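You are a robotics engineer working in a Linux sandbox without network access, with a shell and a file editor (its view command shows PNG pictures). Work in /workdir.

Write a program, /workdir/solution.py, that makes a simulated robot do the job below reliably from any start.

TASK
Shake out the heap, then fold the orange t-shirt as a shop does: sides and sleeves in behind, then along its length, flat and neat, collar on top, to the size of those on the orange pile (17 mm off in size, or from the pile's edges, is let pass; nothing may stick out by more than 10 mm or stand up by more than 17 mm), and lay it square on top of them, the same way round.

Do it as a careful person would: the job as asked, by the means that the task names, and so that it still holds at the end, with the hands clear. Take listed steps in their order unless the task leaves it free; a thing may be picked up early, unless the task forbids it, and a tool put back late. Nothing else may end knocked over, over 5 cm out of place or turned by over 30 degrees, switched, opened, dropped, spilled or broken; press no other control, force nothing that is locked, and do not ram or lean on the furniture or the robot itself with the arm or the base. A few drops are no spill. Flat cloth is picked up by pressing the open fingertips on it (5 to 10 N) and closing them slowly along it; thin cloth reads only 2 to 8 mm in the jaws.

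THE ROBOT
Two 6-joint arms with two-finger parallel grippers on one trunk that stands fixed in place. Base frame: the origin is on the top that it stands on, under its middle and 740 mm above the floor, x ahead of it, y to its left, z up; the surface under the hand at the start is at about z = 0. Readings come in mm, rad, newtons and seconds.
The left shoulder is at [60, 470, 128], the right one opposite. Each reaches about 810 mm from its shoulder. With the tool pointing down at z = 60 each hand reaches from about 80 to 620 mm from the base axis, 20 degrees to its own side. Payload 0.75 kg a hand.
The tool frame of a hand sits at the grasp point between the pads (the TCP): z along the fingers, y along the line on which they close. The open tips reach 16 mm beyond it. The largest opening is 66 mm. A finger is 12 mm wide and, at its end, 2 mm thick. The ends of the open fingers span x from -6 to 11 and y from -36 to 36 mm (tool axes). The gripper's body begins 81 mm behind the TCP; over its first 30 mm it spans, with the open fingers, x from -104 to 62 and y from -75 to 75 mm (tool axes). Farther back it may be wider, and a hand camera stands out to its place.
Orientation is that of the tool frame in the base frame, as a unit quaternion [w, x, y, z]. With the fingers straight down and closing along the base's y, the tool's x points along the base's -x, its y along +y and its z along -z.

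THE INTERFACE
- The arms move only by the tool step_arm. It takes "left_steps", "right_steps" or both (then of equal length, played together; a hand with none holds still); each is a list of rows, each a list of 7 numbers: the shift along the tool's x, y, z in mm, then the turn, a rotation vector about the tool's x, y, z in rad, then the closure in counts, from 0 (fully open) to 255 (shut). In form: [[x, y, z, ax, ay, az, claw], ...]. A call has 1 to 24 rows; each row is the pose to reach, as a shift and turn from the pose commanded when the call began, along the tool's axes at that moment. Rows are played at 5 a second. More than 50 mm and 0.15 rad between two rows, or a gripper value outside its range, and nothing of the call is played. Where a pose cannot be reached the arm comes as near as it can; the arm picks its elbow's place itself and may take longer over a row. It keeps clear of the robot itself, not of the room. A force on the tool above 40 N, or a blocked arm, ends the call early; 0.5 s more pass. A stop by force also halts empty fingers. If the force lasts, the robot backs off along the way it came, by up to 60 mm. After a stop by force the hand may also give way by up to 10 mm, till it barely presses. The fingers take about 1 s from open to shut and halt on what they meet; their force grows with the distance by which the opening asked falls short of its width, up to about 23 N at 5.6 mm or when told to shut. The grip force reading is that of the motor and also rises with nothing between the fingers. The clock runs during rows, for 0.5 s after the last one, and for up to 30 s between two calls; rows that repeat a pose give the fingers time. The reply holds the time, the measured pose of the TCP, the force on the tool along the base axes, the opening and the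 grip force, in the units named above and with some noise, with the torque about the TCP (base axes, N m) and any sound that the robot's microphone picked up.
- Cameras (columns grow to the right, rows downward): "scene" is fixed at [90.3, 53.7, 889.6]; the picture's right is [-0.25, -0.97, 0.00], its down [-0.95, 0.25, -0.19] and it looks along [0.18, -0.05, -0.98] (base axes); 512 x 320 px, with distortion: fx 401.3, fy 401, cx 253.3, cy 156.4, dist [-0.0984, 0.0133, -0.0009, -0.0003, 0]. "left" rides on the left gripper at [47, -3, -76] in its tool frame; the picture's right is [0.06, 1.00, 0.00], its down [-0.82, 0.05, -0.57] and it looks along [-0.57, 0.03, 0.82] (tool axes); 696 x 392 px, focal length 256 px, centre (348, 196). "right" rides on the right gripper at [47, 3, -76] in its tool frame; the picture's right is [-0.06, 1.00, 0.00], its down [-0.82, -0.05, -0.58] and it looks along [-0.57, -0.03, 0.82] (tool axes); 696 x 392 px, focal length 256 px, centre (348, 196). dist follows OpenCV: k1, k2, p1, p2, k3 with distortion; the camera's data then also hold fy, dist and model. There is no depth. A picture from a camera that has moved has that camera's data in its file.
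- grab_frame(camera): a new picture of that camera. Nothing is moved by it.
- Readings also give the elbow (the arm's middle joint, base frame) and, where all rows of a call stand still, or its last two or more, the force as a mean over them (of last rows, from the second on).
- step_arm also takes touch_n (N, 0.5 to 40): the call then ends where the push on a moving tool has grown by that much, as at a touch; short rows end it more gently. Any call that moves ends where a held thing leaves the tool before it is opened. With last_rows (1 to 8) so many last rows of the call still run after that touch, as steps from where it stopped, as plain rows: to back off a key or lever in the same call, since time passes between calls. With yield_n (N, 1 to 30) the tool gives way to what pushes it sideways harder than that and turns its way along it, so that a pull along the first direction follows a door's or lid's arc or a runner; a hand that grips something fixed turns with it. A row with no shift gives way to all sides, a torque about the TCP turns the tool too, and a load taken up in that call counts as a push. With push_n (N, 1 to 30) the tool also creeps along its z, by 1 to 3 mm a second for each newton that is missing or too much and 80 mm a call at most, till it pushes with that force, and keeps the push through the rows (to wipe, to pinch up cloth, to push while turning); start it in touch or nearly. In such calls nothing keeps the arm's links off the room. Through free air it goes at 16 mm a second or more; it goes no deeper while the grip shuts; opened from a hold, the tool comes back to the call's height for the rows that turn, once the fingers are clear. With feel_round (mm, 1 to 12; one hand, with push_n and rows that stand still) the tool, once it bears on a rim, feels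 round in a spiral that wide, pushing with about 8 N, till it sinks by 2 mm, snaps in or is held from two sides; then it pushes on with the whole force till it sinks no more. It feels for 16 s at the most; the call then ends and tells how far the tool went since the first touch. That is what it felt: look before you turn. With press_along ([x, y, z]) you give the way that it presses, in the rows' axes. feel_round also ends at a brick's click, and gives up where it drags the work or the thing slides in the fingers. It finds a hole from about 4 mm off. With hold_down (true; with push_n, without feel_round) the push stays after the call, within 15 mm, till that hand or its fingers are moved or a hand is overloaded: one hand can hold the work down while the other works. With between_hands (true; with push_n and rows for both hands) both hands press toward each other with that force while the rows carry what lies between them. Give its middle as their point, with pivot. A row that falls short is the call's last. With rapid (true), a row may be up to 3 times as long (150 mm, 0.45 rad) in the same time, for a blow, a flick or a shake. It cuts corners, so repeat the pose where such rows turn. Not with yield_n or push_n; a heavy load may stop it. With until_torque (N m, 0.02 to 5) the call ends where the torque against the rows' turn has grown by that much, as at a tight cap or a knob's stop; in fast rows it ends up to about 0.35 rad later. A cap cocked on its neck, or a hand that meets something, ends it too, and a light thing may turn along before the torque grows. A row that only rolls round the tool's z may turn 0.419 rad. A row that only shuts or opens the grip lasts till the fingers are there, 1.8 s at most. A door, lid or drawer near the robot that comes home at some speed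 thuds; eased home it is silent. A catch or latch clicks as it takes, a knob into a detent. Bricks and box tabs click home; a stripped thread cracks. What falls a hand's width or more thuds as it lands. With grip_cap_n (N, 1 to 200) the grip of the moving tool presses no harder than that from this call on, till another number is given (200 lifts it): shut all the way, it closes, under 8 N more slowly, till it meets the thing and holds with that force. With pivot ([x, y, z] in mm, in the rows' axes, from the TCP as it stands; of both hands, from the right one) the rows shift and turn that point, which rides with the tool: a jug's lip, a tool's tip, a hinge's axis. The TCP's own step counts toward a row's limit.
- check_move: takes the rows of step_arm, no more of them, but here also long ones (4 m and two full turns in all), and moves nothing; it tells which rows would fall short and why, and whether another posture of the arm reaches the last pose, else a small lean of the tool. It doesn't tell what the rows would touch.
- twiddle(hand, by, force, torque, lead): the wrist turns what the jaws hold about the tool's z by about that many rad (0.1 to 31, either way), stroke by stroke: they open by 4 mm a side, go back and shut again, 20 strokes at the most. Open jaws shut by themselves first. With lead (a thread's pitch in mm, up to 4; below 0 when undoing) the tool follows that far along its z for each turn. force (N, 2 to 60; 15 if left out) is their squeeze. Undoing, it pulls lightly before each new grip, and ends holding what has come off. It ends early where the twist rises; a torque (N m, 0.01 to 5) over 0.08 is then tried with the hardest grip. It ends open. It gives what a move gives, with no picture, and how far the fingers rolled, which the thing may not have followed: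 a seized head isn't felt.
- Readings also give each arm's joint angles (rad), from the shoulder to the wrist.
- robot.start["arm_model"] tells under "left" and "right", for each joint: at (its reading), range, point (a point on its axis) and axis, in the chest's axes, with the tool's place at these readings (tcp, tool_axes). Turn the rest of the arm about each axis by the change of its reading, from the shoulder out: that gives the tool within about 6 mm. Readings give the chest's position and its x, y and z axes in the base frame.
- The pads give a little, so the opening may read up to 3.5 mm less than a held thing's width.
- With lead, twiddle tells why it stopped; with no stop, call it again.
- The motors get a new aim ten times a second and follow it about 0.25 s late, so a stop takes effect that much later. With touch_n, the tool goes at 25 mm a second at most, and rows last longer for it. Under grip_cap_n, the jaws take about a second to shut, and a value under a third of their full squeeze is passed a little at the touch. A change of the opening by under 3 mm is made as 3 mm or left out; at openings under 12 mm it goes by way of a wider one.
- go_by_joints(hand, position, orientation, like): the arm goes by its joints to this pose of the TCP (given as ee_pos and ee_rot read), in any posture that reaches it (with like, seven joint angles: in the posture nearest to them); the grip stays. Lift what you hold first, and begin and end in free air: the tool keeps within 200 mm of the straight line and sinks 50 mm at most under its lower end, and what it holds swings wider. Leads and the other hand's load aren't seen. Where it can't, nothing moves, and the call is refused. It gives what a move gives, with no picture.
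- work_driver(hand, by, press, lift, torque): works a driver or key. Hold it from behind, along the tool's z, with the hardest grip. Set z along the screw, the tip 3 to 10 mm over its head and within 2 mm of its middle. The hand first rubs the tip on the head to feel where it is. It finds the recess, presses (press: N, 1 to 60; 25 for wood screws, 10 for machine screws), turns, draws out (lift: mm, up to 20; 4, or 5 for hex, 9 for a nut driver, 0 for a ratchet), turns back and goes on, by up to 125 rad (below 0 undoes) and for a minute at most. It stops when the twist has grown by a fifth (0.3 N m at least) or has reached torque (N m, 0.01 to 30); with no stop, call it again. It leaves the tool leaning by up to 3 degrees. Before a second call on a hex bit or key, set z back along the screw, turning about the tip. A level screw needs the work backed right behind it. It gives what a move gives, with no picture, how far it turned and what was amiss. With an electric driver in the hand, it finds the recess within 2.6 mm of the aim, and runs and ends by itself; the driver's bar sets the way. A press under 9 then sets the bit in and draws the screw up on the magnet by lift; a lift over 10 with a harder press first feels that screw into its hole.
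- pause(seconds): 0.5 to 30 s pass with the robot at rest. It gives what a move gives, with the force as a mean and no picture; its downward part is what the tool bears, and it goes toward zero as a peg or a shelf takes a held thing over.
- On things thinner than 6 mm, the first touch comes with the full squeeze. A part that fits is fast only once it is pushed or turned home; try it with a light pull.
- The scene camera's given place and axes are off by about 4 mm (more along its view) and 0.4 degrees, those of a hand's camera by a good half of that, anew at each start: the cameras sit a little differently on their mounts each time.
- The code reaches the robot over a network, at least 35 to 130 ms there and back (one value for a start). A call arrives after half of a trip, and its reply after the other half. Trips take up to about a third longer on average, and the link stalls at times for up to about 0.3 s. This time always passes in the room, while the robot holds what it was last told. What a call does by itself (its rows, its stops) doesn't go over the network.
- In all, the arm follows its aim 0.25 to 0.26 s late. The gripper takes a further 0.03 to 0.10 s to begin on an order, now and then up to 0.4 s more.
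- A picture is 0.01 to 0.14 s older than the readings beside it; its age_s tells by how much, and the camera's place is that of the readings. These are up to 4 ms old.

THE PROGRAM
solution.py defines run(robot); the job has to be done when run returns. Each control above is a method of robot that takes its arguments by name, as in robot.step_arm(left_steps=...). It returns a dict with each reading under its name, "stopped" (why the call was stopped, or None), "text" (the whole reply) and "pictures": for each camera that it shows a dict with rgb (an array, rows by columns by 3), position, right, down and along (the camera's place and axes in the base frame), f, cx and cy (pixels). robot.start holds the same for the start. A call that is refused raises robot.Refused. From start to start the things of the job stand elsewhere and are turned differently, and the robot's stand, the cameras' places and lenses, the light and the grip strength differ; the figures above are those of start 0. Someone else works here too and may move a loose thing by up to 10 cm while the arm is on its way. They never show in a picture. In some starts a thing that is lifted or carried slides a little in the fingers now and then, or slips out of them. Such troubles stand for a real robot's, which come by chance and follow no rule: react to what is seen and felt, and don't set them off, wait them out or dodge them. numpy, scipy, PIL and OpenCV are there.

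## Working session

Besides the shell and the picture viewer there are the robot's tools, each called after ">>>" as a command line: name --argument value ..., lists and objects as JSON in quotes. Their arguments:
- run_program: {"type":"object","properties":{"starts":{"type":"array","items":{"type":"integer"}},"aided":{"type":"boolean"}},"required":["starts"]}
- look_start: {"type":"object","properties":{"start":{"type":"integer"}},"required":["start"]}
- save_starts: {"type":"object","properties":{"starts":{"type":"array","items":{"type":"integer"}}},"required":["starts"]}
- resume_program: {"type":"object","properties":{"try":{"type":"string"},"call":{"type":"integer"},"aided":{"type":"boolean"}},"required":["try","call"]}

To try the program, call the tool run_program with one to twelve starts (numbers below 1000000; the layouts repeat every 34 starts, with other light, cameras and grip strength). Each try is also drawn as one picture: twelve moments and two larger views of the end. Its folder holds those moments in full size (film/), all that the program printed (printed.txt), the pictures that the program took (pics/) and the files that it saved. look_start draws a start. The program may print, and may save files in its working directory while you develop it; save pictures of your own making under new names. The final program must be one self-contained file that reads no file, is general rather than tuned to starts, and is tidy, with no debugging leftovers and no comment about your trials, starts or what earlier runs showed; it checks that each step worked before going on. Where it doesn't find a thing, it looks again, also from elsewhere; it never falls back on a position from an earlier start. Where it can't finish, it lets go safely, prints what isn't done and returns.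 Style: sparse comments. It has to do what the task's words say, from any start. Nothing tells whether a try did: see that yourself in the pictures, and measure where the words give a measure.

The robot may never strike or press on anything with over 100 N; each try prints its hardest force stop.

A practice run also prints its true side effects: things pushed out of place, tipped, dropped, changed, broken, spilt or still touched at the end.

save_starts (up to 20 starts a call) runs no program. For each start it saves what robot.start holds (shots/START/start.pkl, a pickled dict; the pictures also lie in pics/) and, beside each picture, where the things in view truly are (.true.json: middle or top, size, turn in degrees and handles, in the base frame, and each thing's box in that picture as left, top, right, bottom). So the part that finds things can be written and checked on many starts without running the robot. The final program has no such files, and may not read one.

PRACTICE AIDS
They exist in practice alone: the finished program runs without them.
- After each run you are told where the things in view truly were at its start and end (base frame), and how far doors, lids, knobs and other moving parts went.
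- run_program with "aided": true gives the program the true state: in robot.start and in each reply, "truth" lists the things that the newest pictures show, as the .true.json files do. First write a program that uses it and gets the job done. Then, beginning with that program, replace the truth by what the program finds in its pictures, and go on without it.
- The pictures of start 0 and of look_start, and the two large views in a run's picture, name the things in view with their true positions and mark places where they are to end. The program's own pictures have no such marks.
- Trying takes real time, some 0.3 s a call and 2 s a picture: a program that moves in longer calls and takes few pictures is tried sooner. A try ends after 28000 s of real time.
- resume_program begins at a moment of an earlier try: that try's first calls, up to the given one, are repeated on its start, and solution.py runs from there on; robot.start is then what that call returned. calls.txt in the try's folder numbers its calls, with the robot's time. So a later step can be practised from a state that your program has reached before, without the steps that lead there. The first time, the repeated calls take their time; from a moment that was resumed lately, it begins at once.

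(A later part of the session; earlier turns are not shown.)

```bash
cd /workdir; cat g/f_job.py
```

```text
def line_sites(hem, seam, u):
    return {"right": Site(hem, u, pitch=0.1, depth=17, width=50, skew=0.2, thick=2.25), "left": Site(seam, -u, pitch=0.1, width=50, skew=0.2)}


def flap_sites(hem, cuff, v):
    return {"right": Site(hem, -v, 1), "left": Site(cuff, -v, -1)}


def shoulder_sites(points, u):
    """The left hand's grip at the far shoulder and the right hand's at the near one."""
    return {h: Site(p, -u, SIDE[h], 0.4, width=56, lean=0.12) for h, p in zip(HANDS, points)}


def corner_sites(F, far, width=WIDTH):
    """The grips at the two ends of the last fold: the left hand's, on the side `far`, at the fold; the right hand's at the side."""
    return {"left": Site(F.at(0, far * (width / 2 - 24)), F.u, -far, 0.25, width=56, lean=0.3),
            "right": Site(F.at(24, -far * width / 2), far * F.v, far, 0.45, width=56, lean=0.3)}


def carrying(sites, z, step, most):
    """The ways to hold the hands, at height z, that have gripped at these sites."""
    return {h: leanings(xyz(s.edge + 20 * s.inward, z), edge_tool(angle_of(s.inward), s.facing, s.lean, s.pitch), step, most)
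            for h, s in sites.items()}


def route(F, goal, via, lead, n=60):
    """The frames of a shirt's fold on its way from F to the goal, while the point that it turns about runs along a Bezier curve.

    The shirt turns ahead of the curve by as much as two hands can draw it crabwise."""
    start, end = F.moved(AXLE), goal.moved(AXLE)
    points = np.stack([P.origin for P in (start, start.moved(-np.minimum(norm(end.origin - start.origin) / 4, 50)),
                                          Frame((start.origin + end.origin) / 2 + via, 0), end.moved(lead), end)])
    t = np.linspace(0, 1, n + 1)[:, None]

    def bezier(P):
        k = np.arange(len(P))
        return np.tensordot([math.comb(k[-1], i) for i in k] * t**k * (1 - t) ** k[::-1], P, 1)

    yaw = angle_of(bezier(np.diff(points, axis=0))) + math.pi / 2
    ahead = VAR["crab"] * np.tanh(wrap(goal.yaw - yaw).T / VAR["crab"]) * np.minimum(2.5 * t[:, 0], 1)
    return Frame(bezier(points), yaw + ahead.T).moved(-AXLE)


def spaced(path):
    """The frames of a route, some 25 mm of the hand's way apart."""
    way = np.cumsum(norm(np.diff(path.origin, axis=0)))
    picks = np.searchsorted(way, np.linspace(0, way[-1], 2 + int(way[-1] / 25))[1:] - 1e-6) + 1
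    return [Frame(path.origin[k], path.yaw[k]) for k in picks]


class Job(Hands):
    """The steps of the task. Left and right are swapped if need be, so that the pile always lies to the left."""

    def overhead(self, h, point):
        """A picture from the hand's camera, held over a point with the fingers swung out of its view."""
        yaw, pitch, z = (a.ravel() for a in np.meshgrid(np.arange(-2.4, 1.3, 0.3), (-0.8, -0.6, -0.4), (380, 420, 460)))
        R, out = tool(yaw * SIDE[h], pitch), point - SHOULDER[h][:2]
        point = point - unit(out) * max(norm(out) - 500, 0)
        tips = np.column_stack([np.tile(point, (len(z), 1)), z]) - R @ EYE
        P = self.room.best({h: (tips, R, 40 * (pitch + 0.8) + 0.1 * (460 - z) + 4 * abs(yaw + 0.9))}, via=())[h].but(grip=OPEN)
        self.travel({h: P}, {h: P, "n": 2})
        return Picture(self.picture(h))

    def survey(self):
        self.park()
        pictures = [Picture(self.picture("scene"))]
        pile = spot_pile(pictures)
        for x, h in itertools.product((120, 330), HANDS):
            if not pile:
                pictures.append(self.overhead(h, vec(x, 230 * SIDE[h])))
                self.park()
                pile = spot_pile(pictures)
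        if seen(pile, "the pile").origin[1] < 0:
            self.mirror()
            pile = Frame(pile.origin * (1, -1), -pile.yaw)
        self.scene = Picture(self.picture("scene"))
        self.room.limit, self.room.wall = find_limit(self.scene) or find_limit(self.overhead("right", vec(420, -150))) or (560, True)
        self.find_pile(pile)
        log("room", self.room.limit, self.room.wall, "mirrored", self.flip[1] < 0)  # DEBUG

    def find_pile(self, guess):
        """Finds the pile from above with a hand's camera and, where it shows, in the scene camera's picture."""
        self.park()
        above = self.overhead("left", guess.origin)
        pile = seen(spot_pile([above]), "the pile")
        if self.room.pile:
            pile = fit_pile(above, Frame(pile.origin, guess.yaw + wrap(4 * (pile.yaw - guess.yaw)) / 4))[0]
        else:
            pile = toward_collar(above, fit_pile(above, pile)[0])
        self.room.pile, self.from_above = pile, (guess.origin, pile)
        self.park()
        self.scene = Picture(self.picture("scene"))
        fitted, share = fit_pile(self.scene, pile)
        if share > 0.3 and norm(fitted.origin - pile.origin) < 60:
            self.room.pile = fitted
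        self.far = 1 if self.place(LENGTH).v[1] > 0 else -1
        log("pile hand", pile.origin.round(), round(pile.yaw, 3), "scene", fitted.origin.round(), round(fitted.yaw, 3), round(share, 2))  # DEBUG

    def check_pile(self, picture):
        """Finds the pile anew unless this scene picture shows it where it was."""
        fitted, share = fit_pile(picture, self.room.pile)
        log("pile now", fitted.origin.round(), round(fitted.yaw, 3), round(share, 2))  # DEBUG
        if share < 0.3 or norm(fitted.origin - self.room.pile.origin) > 4 or abs(fitted.yaw - self.room.pile.yaw) > 0.03:
            self.find_pile(self.room.pile)

    def cost(self, F, cloth, *pairs, weight=1.0):
        """How badly the frames F suit cloth at these (s, t) and these pairs of ways, given in their axes."""
        room, total = self.room, 0
        for s, t in cloth:
            P = F.at(s, t)
            total += 0.5 * (15 - room.free(P)).clip(0) + 0.5 * (12 - room.off_board(P)).clip(0)
            total += 6 * (1 - np.mean([self.scene.at(P + by, 0, "seen") for by in (30 * X, -30 * X, 30 * Y, -30 * Y)], 0))
        for pair in pairs:
            ways = {h: w.ways(3, 5) if isinstance(w, Site) else w for h, w in pair.items()}
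            total += weight * room.strain(ways, F, via=()).min((-1, -2))
        return total

    def plan(self):
        """Chooses where the shirt is laid down after each of its three hangs."""
        def across(lean, *tips):
            return {h: leanings(vec(*tip), swung(tool(-SIDE[h] * math.pi / 2, 0.3), X, lean)) for h, tip in zip(HANDS, tips)}

        far_half = [HEM, CUFF, SEAM, COLLAR, ARMPIT, NAPE, (CUFF + SEAM) / 2, (SEAM + COLLAR) / 2, vec(280, 0)]
        line = line_sites(vec(91, 0), vec(91, 412), Y)
        hem = heading(0.34)
        self.shaken_at = self.room.place(lambda F: self.cost(
            F, [(105, 20), (160, 90), (40, 90), (0, -10), (230, 160), (-176, 140)], across(0, (248, 230, 160), (248, -230, 160)),
            {"left": Site(vec(45, 90), hem, 1), "right": Site(vec(135, -165), hem, 1)}) + 0.15 * self.cost(F, [(-200, 250), (200, 250)]), vec(215, -150), 0.3)
        self.spread_at = self.room.place(lambda F: self.cost(
            F, far_half + [SEAM * (1, -1), COLLAR * (1, -1), (450, 91), (-30, 140), (60, -130), (330, -215), (420, -200)], line,
            {"right": Site(vec(136, 0), Y, 1)}) + 0.1 * (norm(F.at(0, -136) - SHOULDER["left"][:2]) - 750).clip(0)
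            + 0.4 * (norm(F.at(480, 136) - SHOULDER["right"][:2]) - 700).clip(0), vec(270, -340), -0.1)
        self.folded_at = self.room.place(lambda F: self.cost(
            F, far_half + [(s, -92) for s in (-30, 100, 330, 415, 450)] + [(450, 75), (450, 0)], flap_sites(vec(154, 17), CUFF[::-1], X),
            across(0.4, (-92, 430, 12), (-92, -15, 12))) + self.cost(
            F, [], across(0.6, (245, 400, 350), (245, 15, 350)), line, weight=0.2) + self.third_costs(F, (150, 210)).min(0),
            vec(270, -350), 0.1)

    def third_costs(self, F, drags):
        """How badly a strip at F suits the third fold and the grip that follows, by how far it is first drawn along."""
        shoulders, corners = shoulder_sites((vec(75, 423), vec(-75, 423)), Y), corner_sites(Frame((0, 185), math.pi), self.far)

        def held(s, z):
            return {h: leanings(vec(site.edge[0], s, z), edge_tool(-math.pi / 2, site.facing, 0, site.pitch), 0.3, 0.9) for h, site in shoulders.items()}

        return self.cost(F, [], shoulders) + np.array([
            VAR["near"] * drag + self.cost(F.moved(drag), [(190, t) for t in (-92, 0, 92)] + [(215, 0)], held(-20, 20), corners)
            + self.cost(F.moved(drag), [], held(365, 110), weight=0.5) for drag in drags])

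    def glance(self, z=4.0):
        """The map of cloth 2 z thick, from the scene camera."""
        return Map([Picture(self.picture("scene"))], z, z / 2 if z > 4 else 0, self.room.pile)

    def look(self, z=4.0, hands=HANDS):
        """The map and outline of the shirt; a hand's camera adds what the scene camera cannot show."""
        self.park(hands)
        view = self.glance(z)
        outline = view.outline(vec(280, -80), 480)
        for h in hands[::-1]:
            if outline is None:
                hidden = vec(330, 150 * SIDE[h])[None]
            else:
                hidden = outline[~np.all([view.shows(outline + 9 * d) for d in (X, Y, -X, -Y)], 0)]
            if outline is None or (len(hidden) > 25 and len(hands) == 2):
                point = hidden[len(hidden) // 2]
                h = "left" if point[1] > 0 else "right"
                log("    hidden", point.round())  # DEBUG
                view.add(self.overhead(h, np.minimum(point, (self.room.limit - 110, 999))), point)
                outline = view.outline(vec(280, -80), 480)
        return view, seen(outline, "the shirt")

    def farthest_out(self, F, t, *stations, spare=35):
        """The hands' distance from the frame's axis, cut down to what their reach and the table's end allow."""
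        end = min(self.room.limit + (-spare if self.room.wall else 25), 660)
        while t > 150 and any(F.at(s, t)[0] > end or norm(xyz(F.at(s, t), z) - SHOULDER[h]) > 790 for h, (s, z) in zip(HANDS, stations)):
            t -= 5
        return t

    def shake_out(self, view, ends):
        """Lifts the shirt by these two ends, shakes it and lays it down with what hung lowest toward the robot."""
        ends, sites = sorted(ends, key=lambda p: 0.2 * p[0] - p[1]), {}
        for h, p, q in zip(HANDS, ends, ends[::-1]):
            middle = corner(view, p)
            inward = unit(unit(middle - p) + unit(q - p))
            sites[h] = Site(middle - 18 * inward, inward, pitch=0.3, depth=18, skew=0.7)
        self.grab(view, sites, 70)
        F, apart = self.shaken_at, max(norm(self.span()) + 10, 190)

        def pair(centre, z):
            return {h: self.aim(h, xyz(centre + SIDE[h] * apart / 2 * F.u, z), tool(F.yaw - 1.5 * SIDE[h], 0.6)) for h in HANDS}

        middle, top = np.mean(ends, 0), F.at(34, 103)
        forward = np.clip(200 - middle[0], 0, 150) * X
        self.move({h: self.aim(h, self.cmd[h].tip + xyz(forward, 60), self.cmd[h].R) for h in HANDS},
                  pair((middle + forward + top) / 2, 260), pair(top, 410))
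        apart = self.stretch(460)
        self.shake((0, 0, -70), (0, 0, 0), (0, 0, -70))
        self.move(*[pair(F.at(0, t), z) for t, z in ((-15, 350), (-5, 315), (136, 216), (248, 160), (240, 90))])
        self.holding.clear()
        self.move({h: self.cmd[h].but(grip=OPEN, by=xyz(3 * SIDE[h] * F.u, 3)) for h in HANDS})
        self.rise(HANDS)

    def take_hem(self, view, corners, inward):
        corners = sorted(corners, key=lambda p: 0.6 * p[0] - p[1])
        across = unit(corners[0] - corners[1])
        self.grab(view, {h: Site(seen(view.rim(p - 22 * SIDE[h] * across + 30 * inward, -inward, 70), "a corner of the hem"),
                                 inward, np.sign(across @ left_of(inward))) for h, p in zip(HANDS, corners)}, 40)

    def open_up(self):
        """Shakes the shirt out, by other ends each time, until its hem lies free; then spreads it out by that."""
        shaken = False
        for _ in range(8):
            view, outline = self.look(4 if shaken else 8)
            tag("dropped" if shaken else "heap")  # DEBUG
            hem = shaken and find_hem(view, outline)
            if hem:
                self.take_hem(view, *hem)
                return self.spread()
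            lowest = outline[self.shaken_at.of(outline)[1].argmin()]
            self.shake_out(view, (lowest, outline[norm(outline - lowest).argmax()]) if shaken else farthest_ends(outline))
            shaken = True
        raise Failed("the shirt's hem does not come to lie free")

    def spread(self):
        """Shakes the shirt, held by its hem, and lays it out with the collar toward the pile."""
        F, span = self.spread_at, -self.span()[:2]
        apart, end = min(norm(span) + VAR["hem"], 264 + VAR["hem"]), self.room.limit - (45 if self.room.wall else -20)

        def hang(far, z, yaw, lean=0.3):
            # Where the left hand cannot follow, the hem turns round the right one.
            far = np.minimum(far, (end, 999))
            for yaw in yaw - np.arange(0, 1.2, 0.05):
                near = far - apart * heading(yaw)
                if norm(xyz(near, z) - SHOULDER["left"]) < 765 and self.room.free(near) > 20:
                    break
            return {h: self.aim(h, xyz(p, z), edge_tool(yaw + math.pi / 2, 1, lean, 0.3)) for h, p in zip(HANDS, (near, far))}

        start = max(s for s in range(300, 521, 10) if s == 300 or norm(xyz(np.minimum(F.at(s, 136), (end, 999)), 455) - SHOULDER["right"]) < 775)
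        top = F.at(start - 130, 136)
        self.move(hang((self.tip("right")[:2] + top) / 2, 260, (angle_of(span) + F.yaw - 0.2) / 2), hang(top, 505, F.yaw - 0.2, 0.5))
        self.shake(*[xyz(k * 45 * F.u, -10) for k in (-1, 1, -1, 1)], *[(0, 0, z) for z in (0, -80, 0, -80)])
        self.move(hang(F.at(start, 136), 465, F.yaw, 0.5),
                  *[hang(F.at(start * (1 - k**0.85), 136), 450 - 436 * k, F.yaw, 0.5 - 0.3 * k) for k in np.linspace(0.1, 1, 7)])
        self.release({"left": -F.v, "right": -F.u}, 26)

    def flat_shirt(self, guess):
        """Looks at the shirt laid out. Gives its map, outline, frame, the collar's far point and how well the far half fits."""
        view, outline = self.look()
        F, fit = fit_shirt(view, guess)
        tag("flat")  # DEBUG
        log("fit", round(fit, 2), F.origin.round(), round(F.yaw, 2), "area", round(cv2.contourArea(outline.astype(np.float32)) / 1000))  # DEBUG
        if fit < 0.55:
            raise Failed("the shirt does not lie spread out")
        return view, outline, F, collar_point(outline, F, 52), fit

    def fold_line(self, view, outline, F, collar):
        """The ends of the line of the first fold, at the hem and on the shoulder."""
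        side, out = seen(view.edge(F.at(90, 100), F.v, 65, 110), "the shirt's side")
        hem = seen(view.rim(side - 58 * out, -left_of(out), 160), "the hem")
        shoulder = outline[F.of(outline)[1] > F.of(collar)[1] + 15]
        return hem, shoulder[np.argmin(abs(norm(shoulder - collar) - VAR["seam"]))]
< truncated lines 264-286 >
...neckline(view, collar, F), 4))  # DEBUG
        for _ in range(4):
            hem, seam = self.fold_line(view, outline, F, collar)
            log("line", np.round([F.of(p) for p in (hem, seam, collar)]).tolist(), "length", round(norm(hem - seam)))  # DEBUG
            self.turn_over(view, hem, seam)
            view, outline, F, collar, fit = self.flat_shirt(self.folded_at)
            # The sleeve folded in may hide the neckline, so what showed before the turn counts as well.
            face_up = not face_up or neckline(view, collar, F) > 0.04
            log("neckline", round(neckline(view, collar, F), 4))  # DEBUG
            if not face_up and fit > 0.72 and norm(hem - seam) > 385:
                return view, outline
        raise Failed("the shirt does not come to lie flat and face down")

    def second_fold(self, view, outline):
        """Folds the far side and sleeve in. Gives a frame on the middle line of the strip."""
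        near, out = seen(view.edge(self.folded_at.at(205, -30), -self.folded_at.v, 160, 130), "the first fold")
        F = Frame(near, angle_of(-out))
        cuff = outline[np.argmax(F.of(outline)[1])]
        hem = seen(view.edge(F.at(-100, 190), -F.u, 30, 170), "the hem")
        side = seen(view.edge(hem[0] + 60 * F.u, F.v, 45, 130), "the shirt's side")
        cuff = seen(view.rim(cuff - VAR["cuff"] * F.u - 60 * F.v, F.v, 80), "the cuff")
        sites = flap_sites(meet(hem, side) + 17 * F.u, cuff - 2 * F.v, F.v)
        log("hem corner", np.round(F.of(sites["right"].edge)), "cuff", np.round(F.of(cuff)))  # DEBUG
        grips, starts, ends = self.grab(view, sites, 25), {}, {}
        for h, flat, taken_up, down in (("right", 242, 26, 0), ("left", 328 - 0.78 * VAR["cuff"], *VAR["sleeve"])):
            # Cloth that lies in a pleat is drawn out first.
            (edge, depth), t = grips[h], F.of(sites[h].edge)[1]
            pleat = max(flat - t, 0)
            starts[h] = edge + (pleat - depth) * F.v
            ends[h] = edge - (2 * (t - WIDTH) + pleat - taken_up) * F.v - down * F.u

        def arc(h, a):
            z = 16 + 10 * a / math.pi + VAR["loft"] * (norm(ends[h] - starts[h]) / 2 - 10) * math.sin(a)
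            tip = xyz(starts[h] + (ends[h] - starts[h]) * (1 - math.cos(a)) / 2, z)
            tip[0] = min(tip[0], self.room.limit - 45 if self.room.wall else 999)
            return self.aim(h, tip, edge_tool(F.yaw + math.pi, -SIDE[h], 0.15 - VAR["flip"] * a / math.pi, 0.1))

        self.move(*[{h: arc(h, a) for h in HANDS} for a in np.linspace(0.06, 0.93, 8) * math.pi])
        self.settle({"right": xyz(ends["right"], 12), "left": xyz(ends["left"], 22)})
        snap(self, "flap")  # DEBUG
        self.release({h: -F.v for h in HANDS}, 32, 30)
        return Frame(F.at(0, WIDTH / 2), F.yaw)

    def measure(self, F, half, z, lengths):
        """Looks at the folded shirt round F. Gives its map, a frame in the middle of the end away from the collar, and its length."""
        view, outline = self.look(z)
        tag("strip" if half > 100 else "stack")  # DEBUG
        far, near = (seen(view.edge(F.origin, k * F.v, half, 150), "a side of the shirt") for k in (1, -1))
        middle = (far[0] + near[0]) / 2, unit(far[1] - near[1])
        end = seen(view.edge(middle[0], -left_of(middle[1]), 60, 300), "the end of the shirt")
        F = Frame(meet(end, middle), angle_of(middle[1]))
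        (s, t), width = F.of(outline), (far[0] - near[0]) @ F.v
        log("size", round(s.max()), round(width), "stray", round(t.max() - width / 2), round(-t.min() - width / 2), F.origin.round(), round(F.yaw, 2))  # DEBUG
        if not lengths[0] < s.max() < lengths[1] or not 160 < width < 208 or abs(t).max() > width / 2 + 25:
            raise Failed("the shirt is not folded neatly")
        return view, F, s.max()

    def corners(self, view, F, s, way, inset):
        """The points, `inset` from the far and the near side, of the end that lies the given way from `s`."""
        sides = (seen(view.edge(F.at(s, 0), k * F.v, 25, 150), "a side of the shirt")[0] - k * inset * F.v for k in (1, -1))
        return [seen(view.rim(p, way * F.u, 110), "a corner of the shirt") for p in sides]

    def third_fold(self, F):
        """Draws the strip along by its shoulders and rolls them over onto the hem. Gives a frame in the middle, u toward the collar."""
        view, F, length = self.measure(F, 150, 7, (400, 465))
        drags = np.arange(110, 271, 20)
        drag = drags[self.third_costs(Frame(F.origin[None], vec(F.yaw)), drags).argmin()]
        log("drag", drag, "cost", round(self.third_costs(Frame(F.origin[None], vec(F.yaw)), drags).min()))  # DEBUG
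        sites = shoulder_sites(self.corners(view, F, length - 65, 1, VAR["inset"]), F.u)
        held = {h: F.of(edge - depth * F.u - self.offset[h]) for h, (edge, depth) in self.grab(view, sites).items()}
        grip = np.mean([s for s, _ in held.values()])
        log("held", np.round(list(held.values())).tolist())  # DEBUG

        def tips(G, s, z, over=1.0):
            return {h: xyz(G.at(s + (m - grip) * (1 - 2 * over), t + VAR["apart"] * np.sign(t)) + self.offset[h], z) for h, (m, t) in held.items()}

        def shoulders(G, s, z, over=1.0):
            return {h: self.aim(h, p, edge_tool(G.yaw - math.pi / 2, sites[h].facing, 0.2 - 0.8 * over, sites[h].pitch))
                    for h, p in tips(G, s, z, over).items()}

        self.move(shoulders(F, grip + 5, 80, 0), shoulders(F, grip + 45, 115, 0), shoulders(F, grip - 28 + drag, 115, 0))
        G = follow(view, self.glance(7), F, F.moved(drag), -40, 190, (30, 25, 20))
        tag("dragged")  # DEBUG
        log("moved", np.round(F.of(G.origin)), round(G.yaw - F.yaw, 3))  # DEBUG
        # The shoulders stay low, so that the sleeves never hang free and swing out.
        fold, low = length - LENGTH - VAR["roll"], VAR["low"]
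        end = 2 * fold - grip + 41
        self.move(shoulders(G, grip - 100, max(low, 90), 0.3), shoulders(G, grip - 160, low, 0.7), shoulders(G, grip - 210, low))
        snap(self, "rolling")  # DEBUG
        self.move(*[shoulders(G, s, low) for s in (end + 130, end + low)])
        snap(self, "rolled", *HANDS)  # DEBUG
        self.move(shoulders(G, end + 0.3 * low, 15 + low / 2), shoulders(G, end + 3, 28))
        self.settle(tips(G, end, 20))
        snap(self, "folded", *HANDS)  # DEBUG
        self.release({h: -G.u for h in HANDS}, VAR["open"], 36)
        return G.moved(fold - LENGTH / 2, 0, math.pi)

    def place(self, length):
        """The frame of a folded shirt that lies square on the pile."""
        return Frame(self.room.pile.at(0, 5 - length / 2), self.room.pile.yaw - math.pi / 2)

    def last_stop(self, home):
        """The frame nearest to `home` to which the right hand can go along; best on the line by which the left hand tows alone."""
        d, slant = (a.ravel() for a in np.meshgrid(np.arange(0, 170, 10.0), (0.66, 0.33, 0)))
        stops = home.moved(d * np.cos(slant), -self.far * d * np.sin(slant))
        tips, R, _ = stops.ways(carrying(corner_sites(Frame((0, 0), 0), self.far), PILE_TOP + 22, 0.1, 0.9)["right"])
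        k = np.argmin(d * (1.66 - slant) + 4 * short_of(self.room.margin("right", tips, R).max(-1), 6))
        log("last stop", d[k], slant[k])  # DEBUG
        return Frame(stops.origin[k], home.yaw)

    def raised(self, F):
        """From 0 to 1: how far the fold of a towed shirt is lifted from the table to pass over the pile."""
        beside = np.min([-depth_in(F.at(0, t), self.room.pile.origin, self.room.pile.yaw, FOLDED) for t in (-85, 0, 85)], 0)
        return np.interp(beside, (30, 90), (1, 0))

    def plan_tow(self, F, goal):
        """The frames by which the shirt is towed: a curve, then a straight run."""
        room, offsets = self.room, np.arange(-240, 241, 60)
        run, lead, *via = (a.ravel() for a in np.meshgrid((75, 100, 150, 200), (30, 80, 140), offsets, offsets))
        via = np.column_stack(via)
        path = route(F, goal.moved(run), via, lead, 20)
        turn, step = wrap(np.diff(path.yaw, axis=0)), norm(np.diff(path.at(AXLE, 0), axis=0))
        left = run + np.cumsum(step[::-1], 0)[::-1]
        cost = 0.02 * left[0] + (abs(turn) * (8 + 15 * self.raised(path)[1:] + 50 * np.exp(-left / 155)) + VAR["tight"] * turn**2 / (step + 40 * abs(turn))).sum(0)
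        sides = np.array([path.at(s, t) for s in (0, 200) for t in (-95, 95)])
        askew = (room.off_board(sides[2:]) < 0).mean(0) * abs(wrap(path.yaw - goal.yaw))
        cost += 1.5 * (-room.free(sides, 75)).clip(0).max((0, 1)) + VAR["askew"] * askew.max(0)
        roll = wrap(angle_of(-self.far * path.v) - angle_of(path.at(0, 70 * self.far) - SHOULDER["left"][:2]))
        cost += 300 * (abs(roll).max(0) - 2.6).clip(0)
        hands = carrying(corner_sites(Frame((0, 0), 0), self.far), 70, 0.4, 0.8)
        strain = room.strain(hands, Frame(path.origin[2::2], path.yaw[2::2]), ()).min((-1, -2))
        k = np.argmin(cost + 0.7 * strain.max(0) + 0.7 * strain.mean(0))
        log("tow run", run[k], "lead", lead[k], "via", via[k], "cost", round(cost[k]), "strain", round(strain.max(0)[k]), "askew", round(askew.max(0)[k], 2), "radius", round((step / abs(turn))[:, k].min()))  # DEBUG
        JOB.append((F, goal, run[k], via[k], lead[k]))  # DEBUG
        return [F] + spaced(route(F, goal.moved(run[k]), via[k], lead[k])) + [goal.moved(s) for s in range(run[k] - 25, -1, -25)]

    def take_stack(self, view, F):
        """Grips the two ends of the fold. Gives the grips' sites and, by hand, their places in the shirt's frame."""
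        sides = [F.of(seen(view.edge(F.at(45, 0), k * F.v, 20, 150), "a side of the shirt")[0])[1] for k in (1, -1)]
        sites = corner_sites(F.moved(0, np.mean(sides)), self.far, sides[0] - sides[1])
        for site in sites.values():
            site.edge = seen(view.rim(site.edge + 25 * site.inward, -site.inward, 60), "a corner of the shirt")
        held = {h: vec(*F.of(edge + depth * sites[h].inward - self.offset[h])) for h, (edge, depth) in self.grab(view, sites, 25).items()}
        log("held", np.round([held[h] for h in HANDS]).tolist(), "sides", np.round(sides))  # DEBUG
        return sites, {h: p + (0, VAR["taut"] * np.sign(p[1])) for h, p in held.items()}

    def tow(self, F):
        """Draws the folded shirt by its fold up onto the pile from the collar's end, steering it square by sight."""
        view, F, length = self.measure(F, 60, 12, (195, 260))
        self.check_pile(view.pictures[0])
        home = self.place(length)
        stop = self.last_stop(home)
        frames = self.plan_tow(F, stop)
        sites, held = self.take_stack(view, F)
        axes, sag = {h: spin("ZY", -F.yaw, 0) @ self.cmd[h].R for h in HANDS}, {h: 0.0 for h in HANDS}
        self.room.top = PILE_TOP + 25

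        def tips(G, z):
            return {h: xyz(G.at(*p) + self.offset[h], z) for h, p in held.items()}

        def draw(way, heights):
            self.move(*[{h: self.aim(h, p + (0, 0, sag[h]), spin("ZY", G.yaw, 0) @ axes[h]) for h, p in tips(G, z).items()} for G, z in zip(way, heights)])
            for h in held:
                sag[h] = np.clip(sag[h] + heights[-1] - self.tip(h)[2], -10, 40)

        def steer(G):
            found = follow(view, Overlay(Picture(self.picture("scene")), view.pictures[0], self.room.surface), F, G, 40, length + 30, (10, 9, 25))
            tag("towing")  # DEBUG
            self.picture("left")  # DEBUG
            log("steer", np.round(home.of(G.origin)), "front", np.round(G.of(found.origin)), "tail", round(G.of(found.at(200, 0))[1]), "sag", np.round(list(sag.values())))  # DEBUG
            for h, p in held.items():
                held[h] = p + VAR["gain"] * (vec(*found.of(G.at(*p))) - p).clip(-25, 25)

        lifted = np.maximum.accumulate([self.raised(G) for G in frames])
        heights, n = VAR["tow"] + (PILE_TOP + 34 - VAR["tow"]) * lifted, len(frames)
        heights[-3:] -= (3, 6, 9)
        looks = [k for k in (n - 5, n - 3, n - 2) if k > 0]
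        pauses = sorted({0, int(lifted.argmax()), *looks, n - 1})
        for a, b in zip([-1] + pauses, pauses):
            draw(frames[a + 1:b + 1], heights[a + 1:b + 1])
            if b in looks:
                steer(frames[b])
            else:  # DEBUG
                snap(self, "towed")  # DEBUG
        self.laid = True
        self.settle({h: xyz(self.tip(h), PILE_TOP + VAR["land"]) for h in HANDS})
        snap(self, "landed", *HANDS)  # DEBUG
        self.release({"right": -turned(sites["right"].inward, home.yaw - F.yaw)}, VAR["free"], 30)
        if norm(stop.origin - home.origin) > 1:
            del held["right"]
            way = [Frame(p, home.yaw) for p in np.linspace(stop.origin, home.origin, 3 + int(norm(stop.origin - home.origin) / 20))[1:]]
            draw(way, [PILE_TOP + 26] * len(way))
            self.settle({"left": xyz(self.tip("left"), PILE_TOP + VAR["land"])})
            snap(self, "alone", "left")  # DEBUG
        self.release({"left": -home.u}, VAR["free"], 30)

    def inspect(self):
        """Looks at the pile from above. Gives how far anything stands out over each of its four edges."""
        self.park()
        snap(self, "laid")  # DEBUG
        point, pile = self.from_above
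        outline = seen(Map([self.overhead("left", point)], PILE_TOP + 12).outline(pile.origin, 380), "the pile")
        over = [((outline - pile.at(0, 5)) @ d).max() - size / 2 for d, size in zip((pile.u, pile.v, -pile.u, -pile.v), (*FOLDED[::-1],) * 2)]
        log("over", np.round(over))  # DEBUG
        self.park()
        snap(self, "end")  # DEBUG
        return over

    def put_down(self):
        """Lowers whatever the hands hold, lets go of it and clears them away."""
        hands, self.holding = [h for h in self.holding if self.opening(h) >= 1.2], set()
        low = {h: self.aim(h, xyz(self.cmd[h].tip, min(self.cmd[h].tip[2], 95)), self.cmd[h].R) for h in hands}
        if low:
            self.go(self.room.apart(low))
        self.go({**{h: self.cmd[h].but(grip=OPEN) for h in HANDS}, "n": 3})
        self.rise(HANDS)
        with contextlib.suppress(Failed):
            self.park()


def run(robot):
    job = Job(robot)
    begin(robot, job)  # DEBUG
    try:
        job.survey()
        job.plan()
    except Failed as trouble:
        print(f"Nothing is done: {trouble}.")
        return
    for _ in range(VAR["rounds"]):
        try:
            job.open_up()
            strip = job.second_fold(*job.first_fold())
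            job.tow(job.third_fold(strip))
            job.inspect()
            return
        except TimeoutError:  # DEBUG
            return  # DEBUG
        except (Failed, robot.Refused) as trouble:
            print(f"Trouble: {trouble}.")
            log("TROUBLE", trouble)  # DEBUG
            job.put_down()
            if job.laid:
                break
    print("Not done: the shirt does not lie neatly folded on the pile.")
```

```bash
cd /workdir; cat g/e_hands.py; cat g/d_plan.py
```

```text
def seen(found, what):
    if found is None:
        raise Failed(f"{what} is not to be seen")
    return found


class Hands(Arms):
    """Takes hold of cloth, carries it and lets it go."""

    def __init__(self, robot):
        super().__init__(robot)
        self.room, self.holding, self.laid = Room(), set(), False
        self.aim = self.room.aim
        # Where each hand's readings put a point, less where the scene camera puts it.
        self.offset = {h: vec(0, 0) for h in HANDS}

    def move(self, *legs, **options):
        """Plays the legs; where an arm falls short, it goes on with those that follow."""
        legs = [self.room.apart(leg) for leg in legs]

        def distance(leg):
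            return max(norm(self.tip(h) - leg[h].tip) for h in HANDS if h in leg)

        for attempt in range(3):
            arrived = self.go(*legs, **options)
            if any(self.opening(h) < 1.2 for h in self.holding):
                raise Failed("the shirt slipped out of a hand")
            if arrived or distance(legs[-1]) < 15:
                return
            if attempt and self.now["stopped"]:
                break
            legs = legs[np.argmin([distance(leg) for leg in legs]) + 1:] or legs[-1:]
        if distance(legs[-1]) > 30:
            raise Failed("an arm did not get where it should")

    def travel(self, poses, *then):
        """Goes through free air, each hand swinging round its shoulder and rolling the way that its wrist can."""
        n = 2 + int(max(norm(P.tip - self.cmd[h].tip) for h, P in poses.items()) / 90)
        legs = [{} for _ in range(n - 1)]
        for h, P in poses.items():
            ends = []
            for Q in (self.cmd[h], P):
                out = (Q.tip - SHOULDER[h])[:2]
                yaw = angle_of(out) + wrap(math.atan2(-Q.R[1, 0] - Q.R[0, 1], Q.R[1, 1] - Q.R[0, 0]) - angle_of(out))
                ends.append((vec(angle_of(out), norm(out), yaw), Pose(Q.tip, spin("ZY", -yaw, 0) @ Q.R, Q.grip)))
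            (a, A), (b, B) = ends
            for k, leg in enumerate(legs, 1):
                (bearing, radius, yaw), M = a + (b - a) * k / n, A.toward(B, k / n)
                z = max(M.tip[2], min(190, 100 + 50 * min(k, n - k))) if n > 4 else M.tip[2]
                leg[h] = self.room.clear(h, Pose(xyz(SHOULDER[h][:2] + radius * heading(bearing), z), spin("ZY", yaw, 0) @ M.R, P.grip))
        self.move(*legs, poses, *then)

    def park(self, hands=HANDS):
        poses = {h: Pose((300, 530 * SIDE[h], 250), tool(-0.9 * SIDE[h]), OPEN) for h in hands}
        poses = {h: P for h, P in poses.items() if norm(self.cmd[h].tip - P.tip) > 5}
        if poses:
            self.travel(poses)

    def settle(self, tips, tries=1):
        """Brings the fingertips as they are read to these places."""
        for attempt in range(tries):
            if attempt and all(norm((p - self.tip(h))[:2]) < 4 for h, p in tips.items()):
                break
            poses = {h: self.aim(h, self.cmd[h].tip + np.clip(p - self.tip(h), -30, 30), self.cmd[h].R) for h, p in tips.items()}
            self.go({**self.room.apart(poses), "n": 2})

    def hover(self, poses, height=24):
        legs = [{h: P.but(by=(0, 0, z)) for h, P in poses.items()} for z in (height + 20, height)]
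        if any(norm(self.cmd[h].tip - P.tip) > 90 for h, P in poses.items()):
            self.travel({h: self.aim(h, P.tip + (0, 0, 110), P.R, P.grip) for h, P in poses.items()}, *legs)
        else:
            self.move(*legs)
        # A press leaves the arm's aim at an unknown height, so take it anew from the readings.
        for h in poses:
            self.cmd[h] = self.cmd[h].but(by=(0, 0, self.tip(h)[2] - 3 - self.cmd[h].tip[2]))

    def locate(self, h, view, site, first):
        """Where the hand's own camera puts the site's edge point."""
        close = Map([Picture(self.picture(h))], view.z, view.half)
        if first:
            self.offset[h] = shift_between(view, close, site.edge, self.offset[h] / 2)
        edge, n = site.edge + self.offset[h], site.inward
        rim = close.edge(edge + 22 * n, -n, 8, 60)
        log("    align", h, np.round(self.offset[h]), "rim", rim and round((rim[0] - edge) @ n, 1))  # DEBUG
        return rim[0] if rim and abs((rim[0] - edge) @ n) < (6 if first else 30) else edge

    def press_and_shut(self, poses, force):
        """Presses the open fingertips down at these poses and shuts them slowly along what they rest on."""
        options, above = {"push_n": force}, {}
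        for h, P in poses.items():
            up = P.R[:, 2] / P.R[2, 2]
            if len(poses) == 1:
                up, options["press_along"] = vec(0, 0, 1), -self.cmd[h].R[2]
            above[h] = P.but(by=13 * up + xyz(np.clip(self.cmd[h].tip - self.tip(h), -6, 6), 0))
        legs = [{**above, "n": 2}, {**above, "n": 6}]
        for k in range(1, 10):
            t = min(k / 7, 1)
            legs.append({h: P.but(by=t * vec(0, 0, -33 * (1 - P.grip / SHUT) * abs(P.R[2, 1])) + 0.8 * (-1) ** k * P.R[:, 0],
                                  grip=P.grip + t * (SHUT - P.grip)) for h, P in above.items()})
        if not self.go(*legs, **options):
            self.go({**{h: self.cmd[h].but(grip=SHUT, by=(0, 0, -6)) for h in poses}, "n": 2})

    def grab(self, view, sites, lift=30):
        """Grips at the sites and lifts. Gives, by hand, the edge point beside the tips and how far inside it they shut."""
        todo, grips = dict(sites), {}
        for attempt in range(3):
            poses = {h: P.but(grip=counts(todo[h].width)) for h, P in self.room.best({h: s.ways() for h, s in todo.items()}).items()}
            self.hover({h: P.but(by=xyz(self.offset[h], 0)) for h, P in poses.items()})
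            edges = {h: self.locate(h, view, s, attempt == 0) if view else s.edge + self.offset[h] for h, s in todo.items()}
            self.press_and_shut({h: P.but(by=xyz(edges[h] - todo[h].edge, 0)) for h, P in poses.items()}, 5 + attempt)
            for h, s in todo.items():
                depth = (self.tip(h)[:2] - edges[h]) @ s.inward
                grips[h] = self.tip(h)[:2] - depth * s.inward, depth
            self.go({h: within_reach(h, Pose(xyz(self.cmd[h].tip, s.z + lift), self.cmd[h].R)) for h, s in todo.items()})
            for h in todo:  # DEBUG
                self.picture(h)  # DEBUG
                log("GRIP", h, "op", self.opening(h), "in", round(grips[h][1]), "side", round((grips[h][0] - edges[h]) @ left_of(todo[h].inward)))  # DEBUG
            self.holding |= {h for h, s in todo.items() if self.opening(h) >= (s.thick if attempt < 2 else 1.2)}
            todo = {h: s for h, s in todo.items() if h not in self.holding}
            if not todo:
                return grips
            for h, s in todo.items():
                s.width, s.depth, s.lean = min(s.width + 6, 64), s.depth + (12 if self.opening(h) >= 1.2 else 4), (0.3, 0.0, 0.0)[attempt]
            partly = [h for h in todo if self.opening(h) >= 1.2]
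            if partly:
                self.move({h: self.cmd[h].but(by=(0, 0, 14 - lift)) for h in partly})
                self.release({h: -todo[h].inward for h in partly})
        raise Failed("the fingers did not get the cloth")

    def release(self, outward, width=32, back=32):
        """Opens the jaws, the lower finger staying where it is, and draws them out level."""
        self.holding -= set(outward)
        opened = {h: self.cmd[h].but(grip=counts(width), by=xyz(3 * d, 0) + 0.4 * width * self.cmd[h].R[2, 1] * self.cmd[h].R[:, 1])
                  for h, d in outward.items()}
        clear = {}
        for h, P in opened.items():
            tip = P.tip + xyz(back * outward[h], 10)
            if self.room.off_board(tip[:2]) < 22:
                tip[2] = max(tip[2], np.interp(self.room.off_board(tip[:2]), (0, 22), (72, 35)))
            clear[h] = self.aim(h, tip, P.R, P.grip)
        self.go({**opened, "n": 2}, self.room.apart({**clear, "n": 3}))
        self.rise(outward)

    def rise(self, hands):
        up = {}
        for h in hands:
            P = self.cmd[h]
            out = (P.tip - SHOULDER[h])[:2]
            up[h] = self.aim(h, P.tip + xyz(unit(out) * np.interp(norm(out), (120, 170, 700, 770), (50, 0, 0, -60)), 90), P.R, P.grip)
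        self.go(self.room.apart(up))

    def shake(self, *shifts):
        top = {h: self.cmd[h] for h in HANDS}
        self.move(*[{h: P.but(by=by) for h, P in top.items()} for by in (*shifts, (0, 0, 0), (0, 0, 0))], rapid=True)

    def span(self):
        return (self.tip("left") - self.tip("right")) * (1, 1, 0)

    def stretch(self, limit):
        """Draws the hands apart until they stay behind their aim as the cloth pulls; gives their distance."""
        apart, least = norm((self.cmd["left"].tip - self.cmd["right"].tip)[:2]), None
        while apart < limit - 1:
            step = min(50, limit - apart)
            self.move({h: self.cmd[h].but(by=SIDE[h] * step / 2 * unit(self.span())) for h in HANDS})
            apart += step
            behind = apart - norm(self.span())
            log("    stretch", round(apart), round(behind))  # DEBUG
            least = min(behind, 18 if least is None else least)
            if behind > least + 20:
                return norm(self.span())
        return apart


def wrist_and_elbow(h, tip, R):
    """Where wrist and elbow are for a pose, and its margin to the arm's limits, roughly in mm."""
    w = tip - 216 * R[..., 2] - SHOULDER[h]
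    d, r = norm(w), norm(w[..., :2])
    c = d.clip(50, 605)
    up = np.arctan2(w[..., 2], r) + np.arccos((306**2 + c * c - 300**2) / (2 * 306 * c))
    out, z = w * (1, 1, 0) / (r[..., None] + 1e-9), vec(0, 0, 1)
    elbow = 306 * (np.cos(up)[..., None] * out + np.sin(up)[..., None] * z)
    fore = (w * (c / d)[..., None] - elbow) / 300
    side = np.cross(z, out)
    along, across, over = ((a[..., None] * R).sum(-2) for a in (fore, side, np.cross(fore, side)))
    q2, q4 = math.pi / 2 - up - 0.196, np.arctan2(across[..., 2], -over[..., 2])
    q5, q6 = np.arccos(along[..., 2].clip(-1, 1)), np.arctan2(-along[..., 1], -along[..., 0])
    slack = np.min([602 - d, d - 196, r - 45, 300 * (1.21 - q2), 200 * (2.16 - q5), 200 * (q5 - 0.25),
                    200 * (2.6 - abs(q4)), 200 * (2.9 - abs(q6)), elbow[..., 0] + 125, 125 - SIDE[h] * elbow[..., 1]], 0)
    return w + SHOULDER[h], elbow + SHOULDER[h], slack


def body(tip, R):
    return tip[..., None, :] + BALLS @ np.swapaxes(R, -1, -2)


def gap(a, b):
    """The room between two grippers, each given as (tips, axes)."""
    return (norm(body(*a)[..., None, :] - body(*b)[..., None, :, :]) - RADII[:, None] - RADII).min((-1, -2))


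def short_of(margin, wanted=20):
    return (wanted - margin).clip(0) + 3 * (-margin).clip(0)


def leanings(tip, R, step=0.4, most=1.2, dislike=25):
    """Ways to be at a place, as (tips, axes, costs): R itself and R leant to any side."""
    w = patch(vec(0, 0), most, step).reshape(-1, 2)
    w = np.pad(w[norm(w) < most + 0.05], ((0, 0), (0, 1)))
    return np.broadcast_to(tip, w.shape), Rotation.from_rotvec(w).as_matrix() @ R, dislike * norm(w)


def within_reach(h, P):
    if wrist_and_elbow(h, P.tip, P.R)[2] > 3:
        return P
    tips, R, cost = leanings(P.tip, P.R, 0.05)
    return Pose(P.tip, R[np.argmin(cost + 5 * short_of(wrist_and_elbow(h, tips, R)[2], 4))], P.grip)


class Site:
    """A place to grip, by a point of the cloth's edge and the way inward from it.

    With `facing` (+1 or -1) the outer finger goes under the edge; without, both fingers pinch `depth` inside it.
    A grip that reads less than `thick` has missed some layers."""

    def __init__(self, edge, inward, facing=0, pitch=0.0, depth=15, width=44, lean=0.15, z=0.0, skew=0.24, thick=1.2):
        self.edge, self.inward, self.facing, self.z = np.array(edge, float), inward, facing, z
        self.pitch, self.depth, self.width, self.lean, self.skew, self.thick = pitch, depth, width, lean, skew, thick

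    def ways(self, skews=5, pitches=17):
        skew, pitch = (a.ravel() for a in np.meshgrid(np.linspace(-self.skew, self.skew, skews), np.linspace(-0.8, 0.8, pitches)))
        yaw, cost = angle_of(self.inward) + skew, 7 * abs(skew) / self.skew + 12 * abs(pitch - self.pitch)
        if not self.facing:
            return np.tile(xyz(self.edge + self.depth * self.inward, self.z), (len(yaw), 1)), tool(yaw, pitch), cost
        R = edge_tool(yaw, self.facing, self.lean, pitch)
        return xyz(self.edge - 9 * self.inward, self.z) + self.facing * self.width / 2 * R[..., 1], R, cost


class Room:
    """What the hands and the shirt have to keep clear of."""

    def __init__(self):
        self.limit, self.wall, self.pile, self.top = 480.0, True, None, PILE_TOP

    def free(self, P, foot=100):
        """How far table points lie from the table's ends and from the robot's feet."""
        back = np.maximum(P[..., 0] + 40, 25 - self.off_board(P))
        return np.min([self.limit - P[..., 0], back, norm(P) - 48, *(norm(P - s[:2]) - foot for s in SHOULDER.values())], 0)

    def off_board(self, P):
        return -depth_in(P, self.pile.origin, self.pile.yaw, BOARD)

    def surface(self, P):
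        """The height at which cloth lies that hangs down from the pile."""
        return PILE_TOP * np.clip(1 + depth_in(P, self.pile.origin, self.pile.yaw, FOLDED + 10) / 85, 0, 1)

    def margin(self, h, tip, R):
        wrist, elbow, slack = wrist_and_elbow(h, tip, R)
        arm = wrist[..., None, :] + (elbow - wrist)[..., None, :] * vec(0.2, 0.33, 0.6)[:, None]
        C = np.concatenate([body(tip, R), arm], -2)
        flat, z = C[..., :2], C[..., 2]
        up = unit(MAST_TOP)
        far = [z + 12, norm(C - (C @ up)[..., None] * up) - 22, np.hypot((norm(flat) - 45).clip(0), (z - 50).clip(0)),
               *(np.hypot((norm(flat - s[:2]) - 68).clip(0), (z - 190).clip(0)) for s in SHOULDER.values())]
        if self.wall:
            far.append(self.limit - 5 - C[..., 0])
        if self.pile:
            beside = -depth_in(flat, self.pile.origin, self.pile.yaw, FOLDED)
            far.append(np.hypot(beside.clip(0), (z - self.top).clip(0)) + 6)
        foot = np.maximum(np.minimum(norm(tip[..., :2] - SHOULDER[h][:2]) - 112, norm(tip[..., :2]) - 55), tip[..., 2] - 90)
        before_mast = np.maximum(wrist[..., 0] + 20, SIDE[h] * tip[..., 1])
        return np.min([slack, foot, before_mast, (np.min(far, 0) - np.append(RADII, (70, 70, 36))).min(-1)], 0)

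    def strain(self, ways, F=None, via=((0, 0, 40),)):
        """How badly each choice among the hands' ways suits, come to by `via`; F holds the frames they are given in."""
        costs = []
        for h, way in ways.items():
            tips, R, cost = F.ways(way) if F else way
            costs.append(cost + short_of(np.min([self.margin(h, tips + by, R) for by in ((0, 0, 0), *via)], 0)))
        if len(ways) == 1:
            return costs[0][..., None]
        a, b = ways.values()
        return costs[0][..., :, None] + costs[1][..., None, :] + short_of(gap((a[0][:, None], a[1][:, None]), b[:2]), 14)

    def best(self, ways, **options):
        strain = self.strain(ways, **options)
        picks = np.unravel_index(strain.argmin(), strain.shape)
        log("    strain", round(strain.min()))  # DEBUG
        return {h: Pose(w[0][k], w[1][k]) for (h, w), k in zip(ways.items(), picks)}

    def aim(self, h, tip, R, grip=SHUT):
        """The pose with the fingertips at `tip`, leaning from R no more than reach and room demand."""
        tips, R, cost = leanings(tip, R, 0.1)
        return Pose(tip, R[np.argmin(cost + short_of(self.margin(h, tips, R)))], grip)

    def clear(self, h, P):
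        """The pose, shifted and leant as little as keeps the arm clear."""
        by = np.array(list(itertools.product(range(-120, 121, 40), range(-120, 121, 40), (0, 60))))
        tips, R, cost = leanings(P.tip, P.R, 0.2, 0.8)
        cost = cost + 0.2 * norm(by)[:, None] + short_of(self.margin(h, tips + by[:, None], np.broadcast_to(R, (len(by), *R.shape))))
        i, j = np.unravel_index(cost.argmin(), cost.shape)
        return Pose(P.tip + by[i], R[j], P.grip)

    def apart(self, leg):
        """The leg, with the two grippers leant away from each other if they would meet."""
        if not all(h in leg for h in HANDS) or gap(*((leg[h].tip, leg[h].R) for h in HANDS)) > 5:
            return leg
        poses = self.best({h: leanings(leg[h].tip, leg[h].R, 0.15, 0.6) for h in HANDS}, via=())
        return {**leg, **{h: P.but(grip=leg[h].grip) for h, P in poses.items()}}

    def place(self, cost, centre, yaw):
        """The frame round the preferred one that has the least cost."""
        best = vec(0, 0, 0)
        for span, n in (((200, 200, 0.6), (9, 9, 7)), ((36, 36, 0.14), (5, 5, 5))):
            x = best + np.stack(np.meshgrid(*map(np.linspace, np.negative(span), span, n)), -1).reshape(-1, 3)
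            total = cost(Frame(centre + x[:, :2], yaw + x[:, 2])) + 0.08 * norm(x[:, :2]) + 30 * abs(x[:, 2])
            best = x[total.argmin()]
        log("    place", np.round(centre + best[:2]), round(yaw + best[2], 2), "cost", round(total.min()))  # DEBUG
        return Frame(centre + best[:2], yaw + best[2])
```

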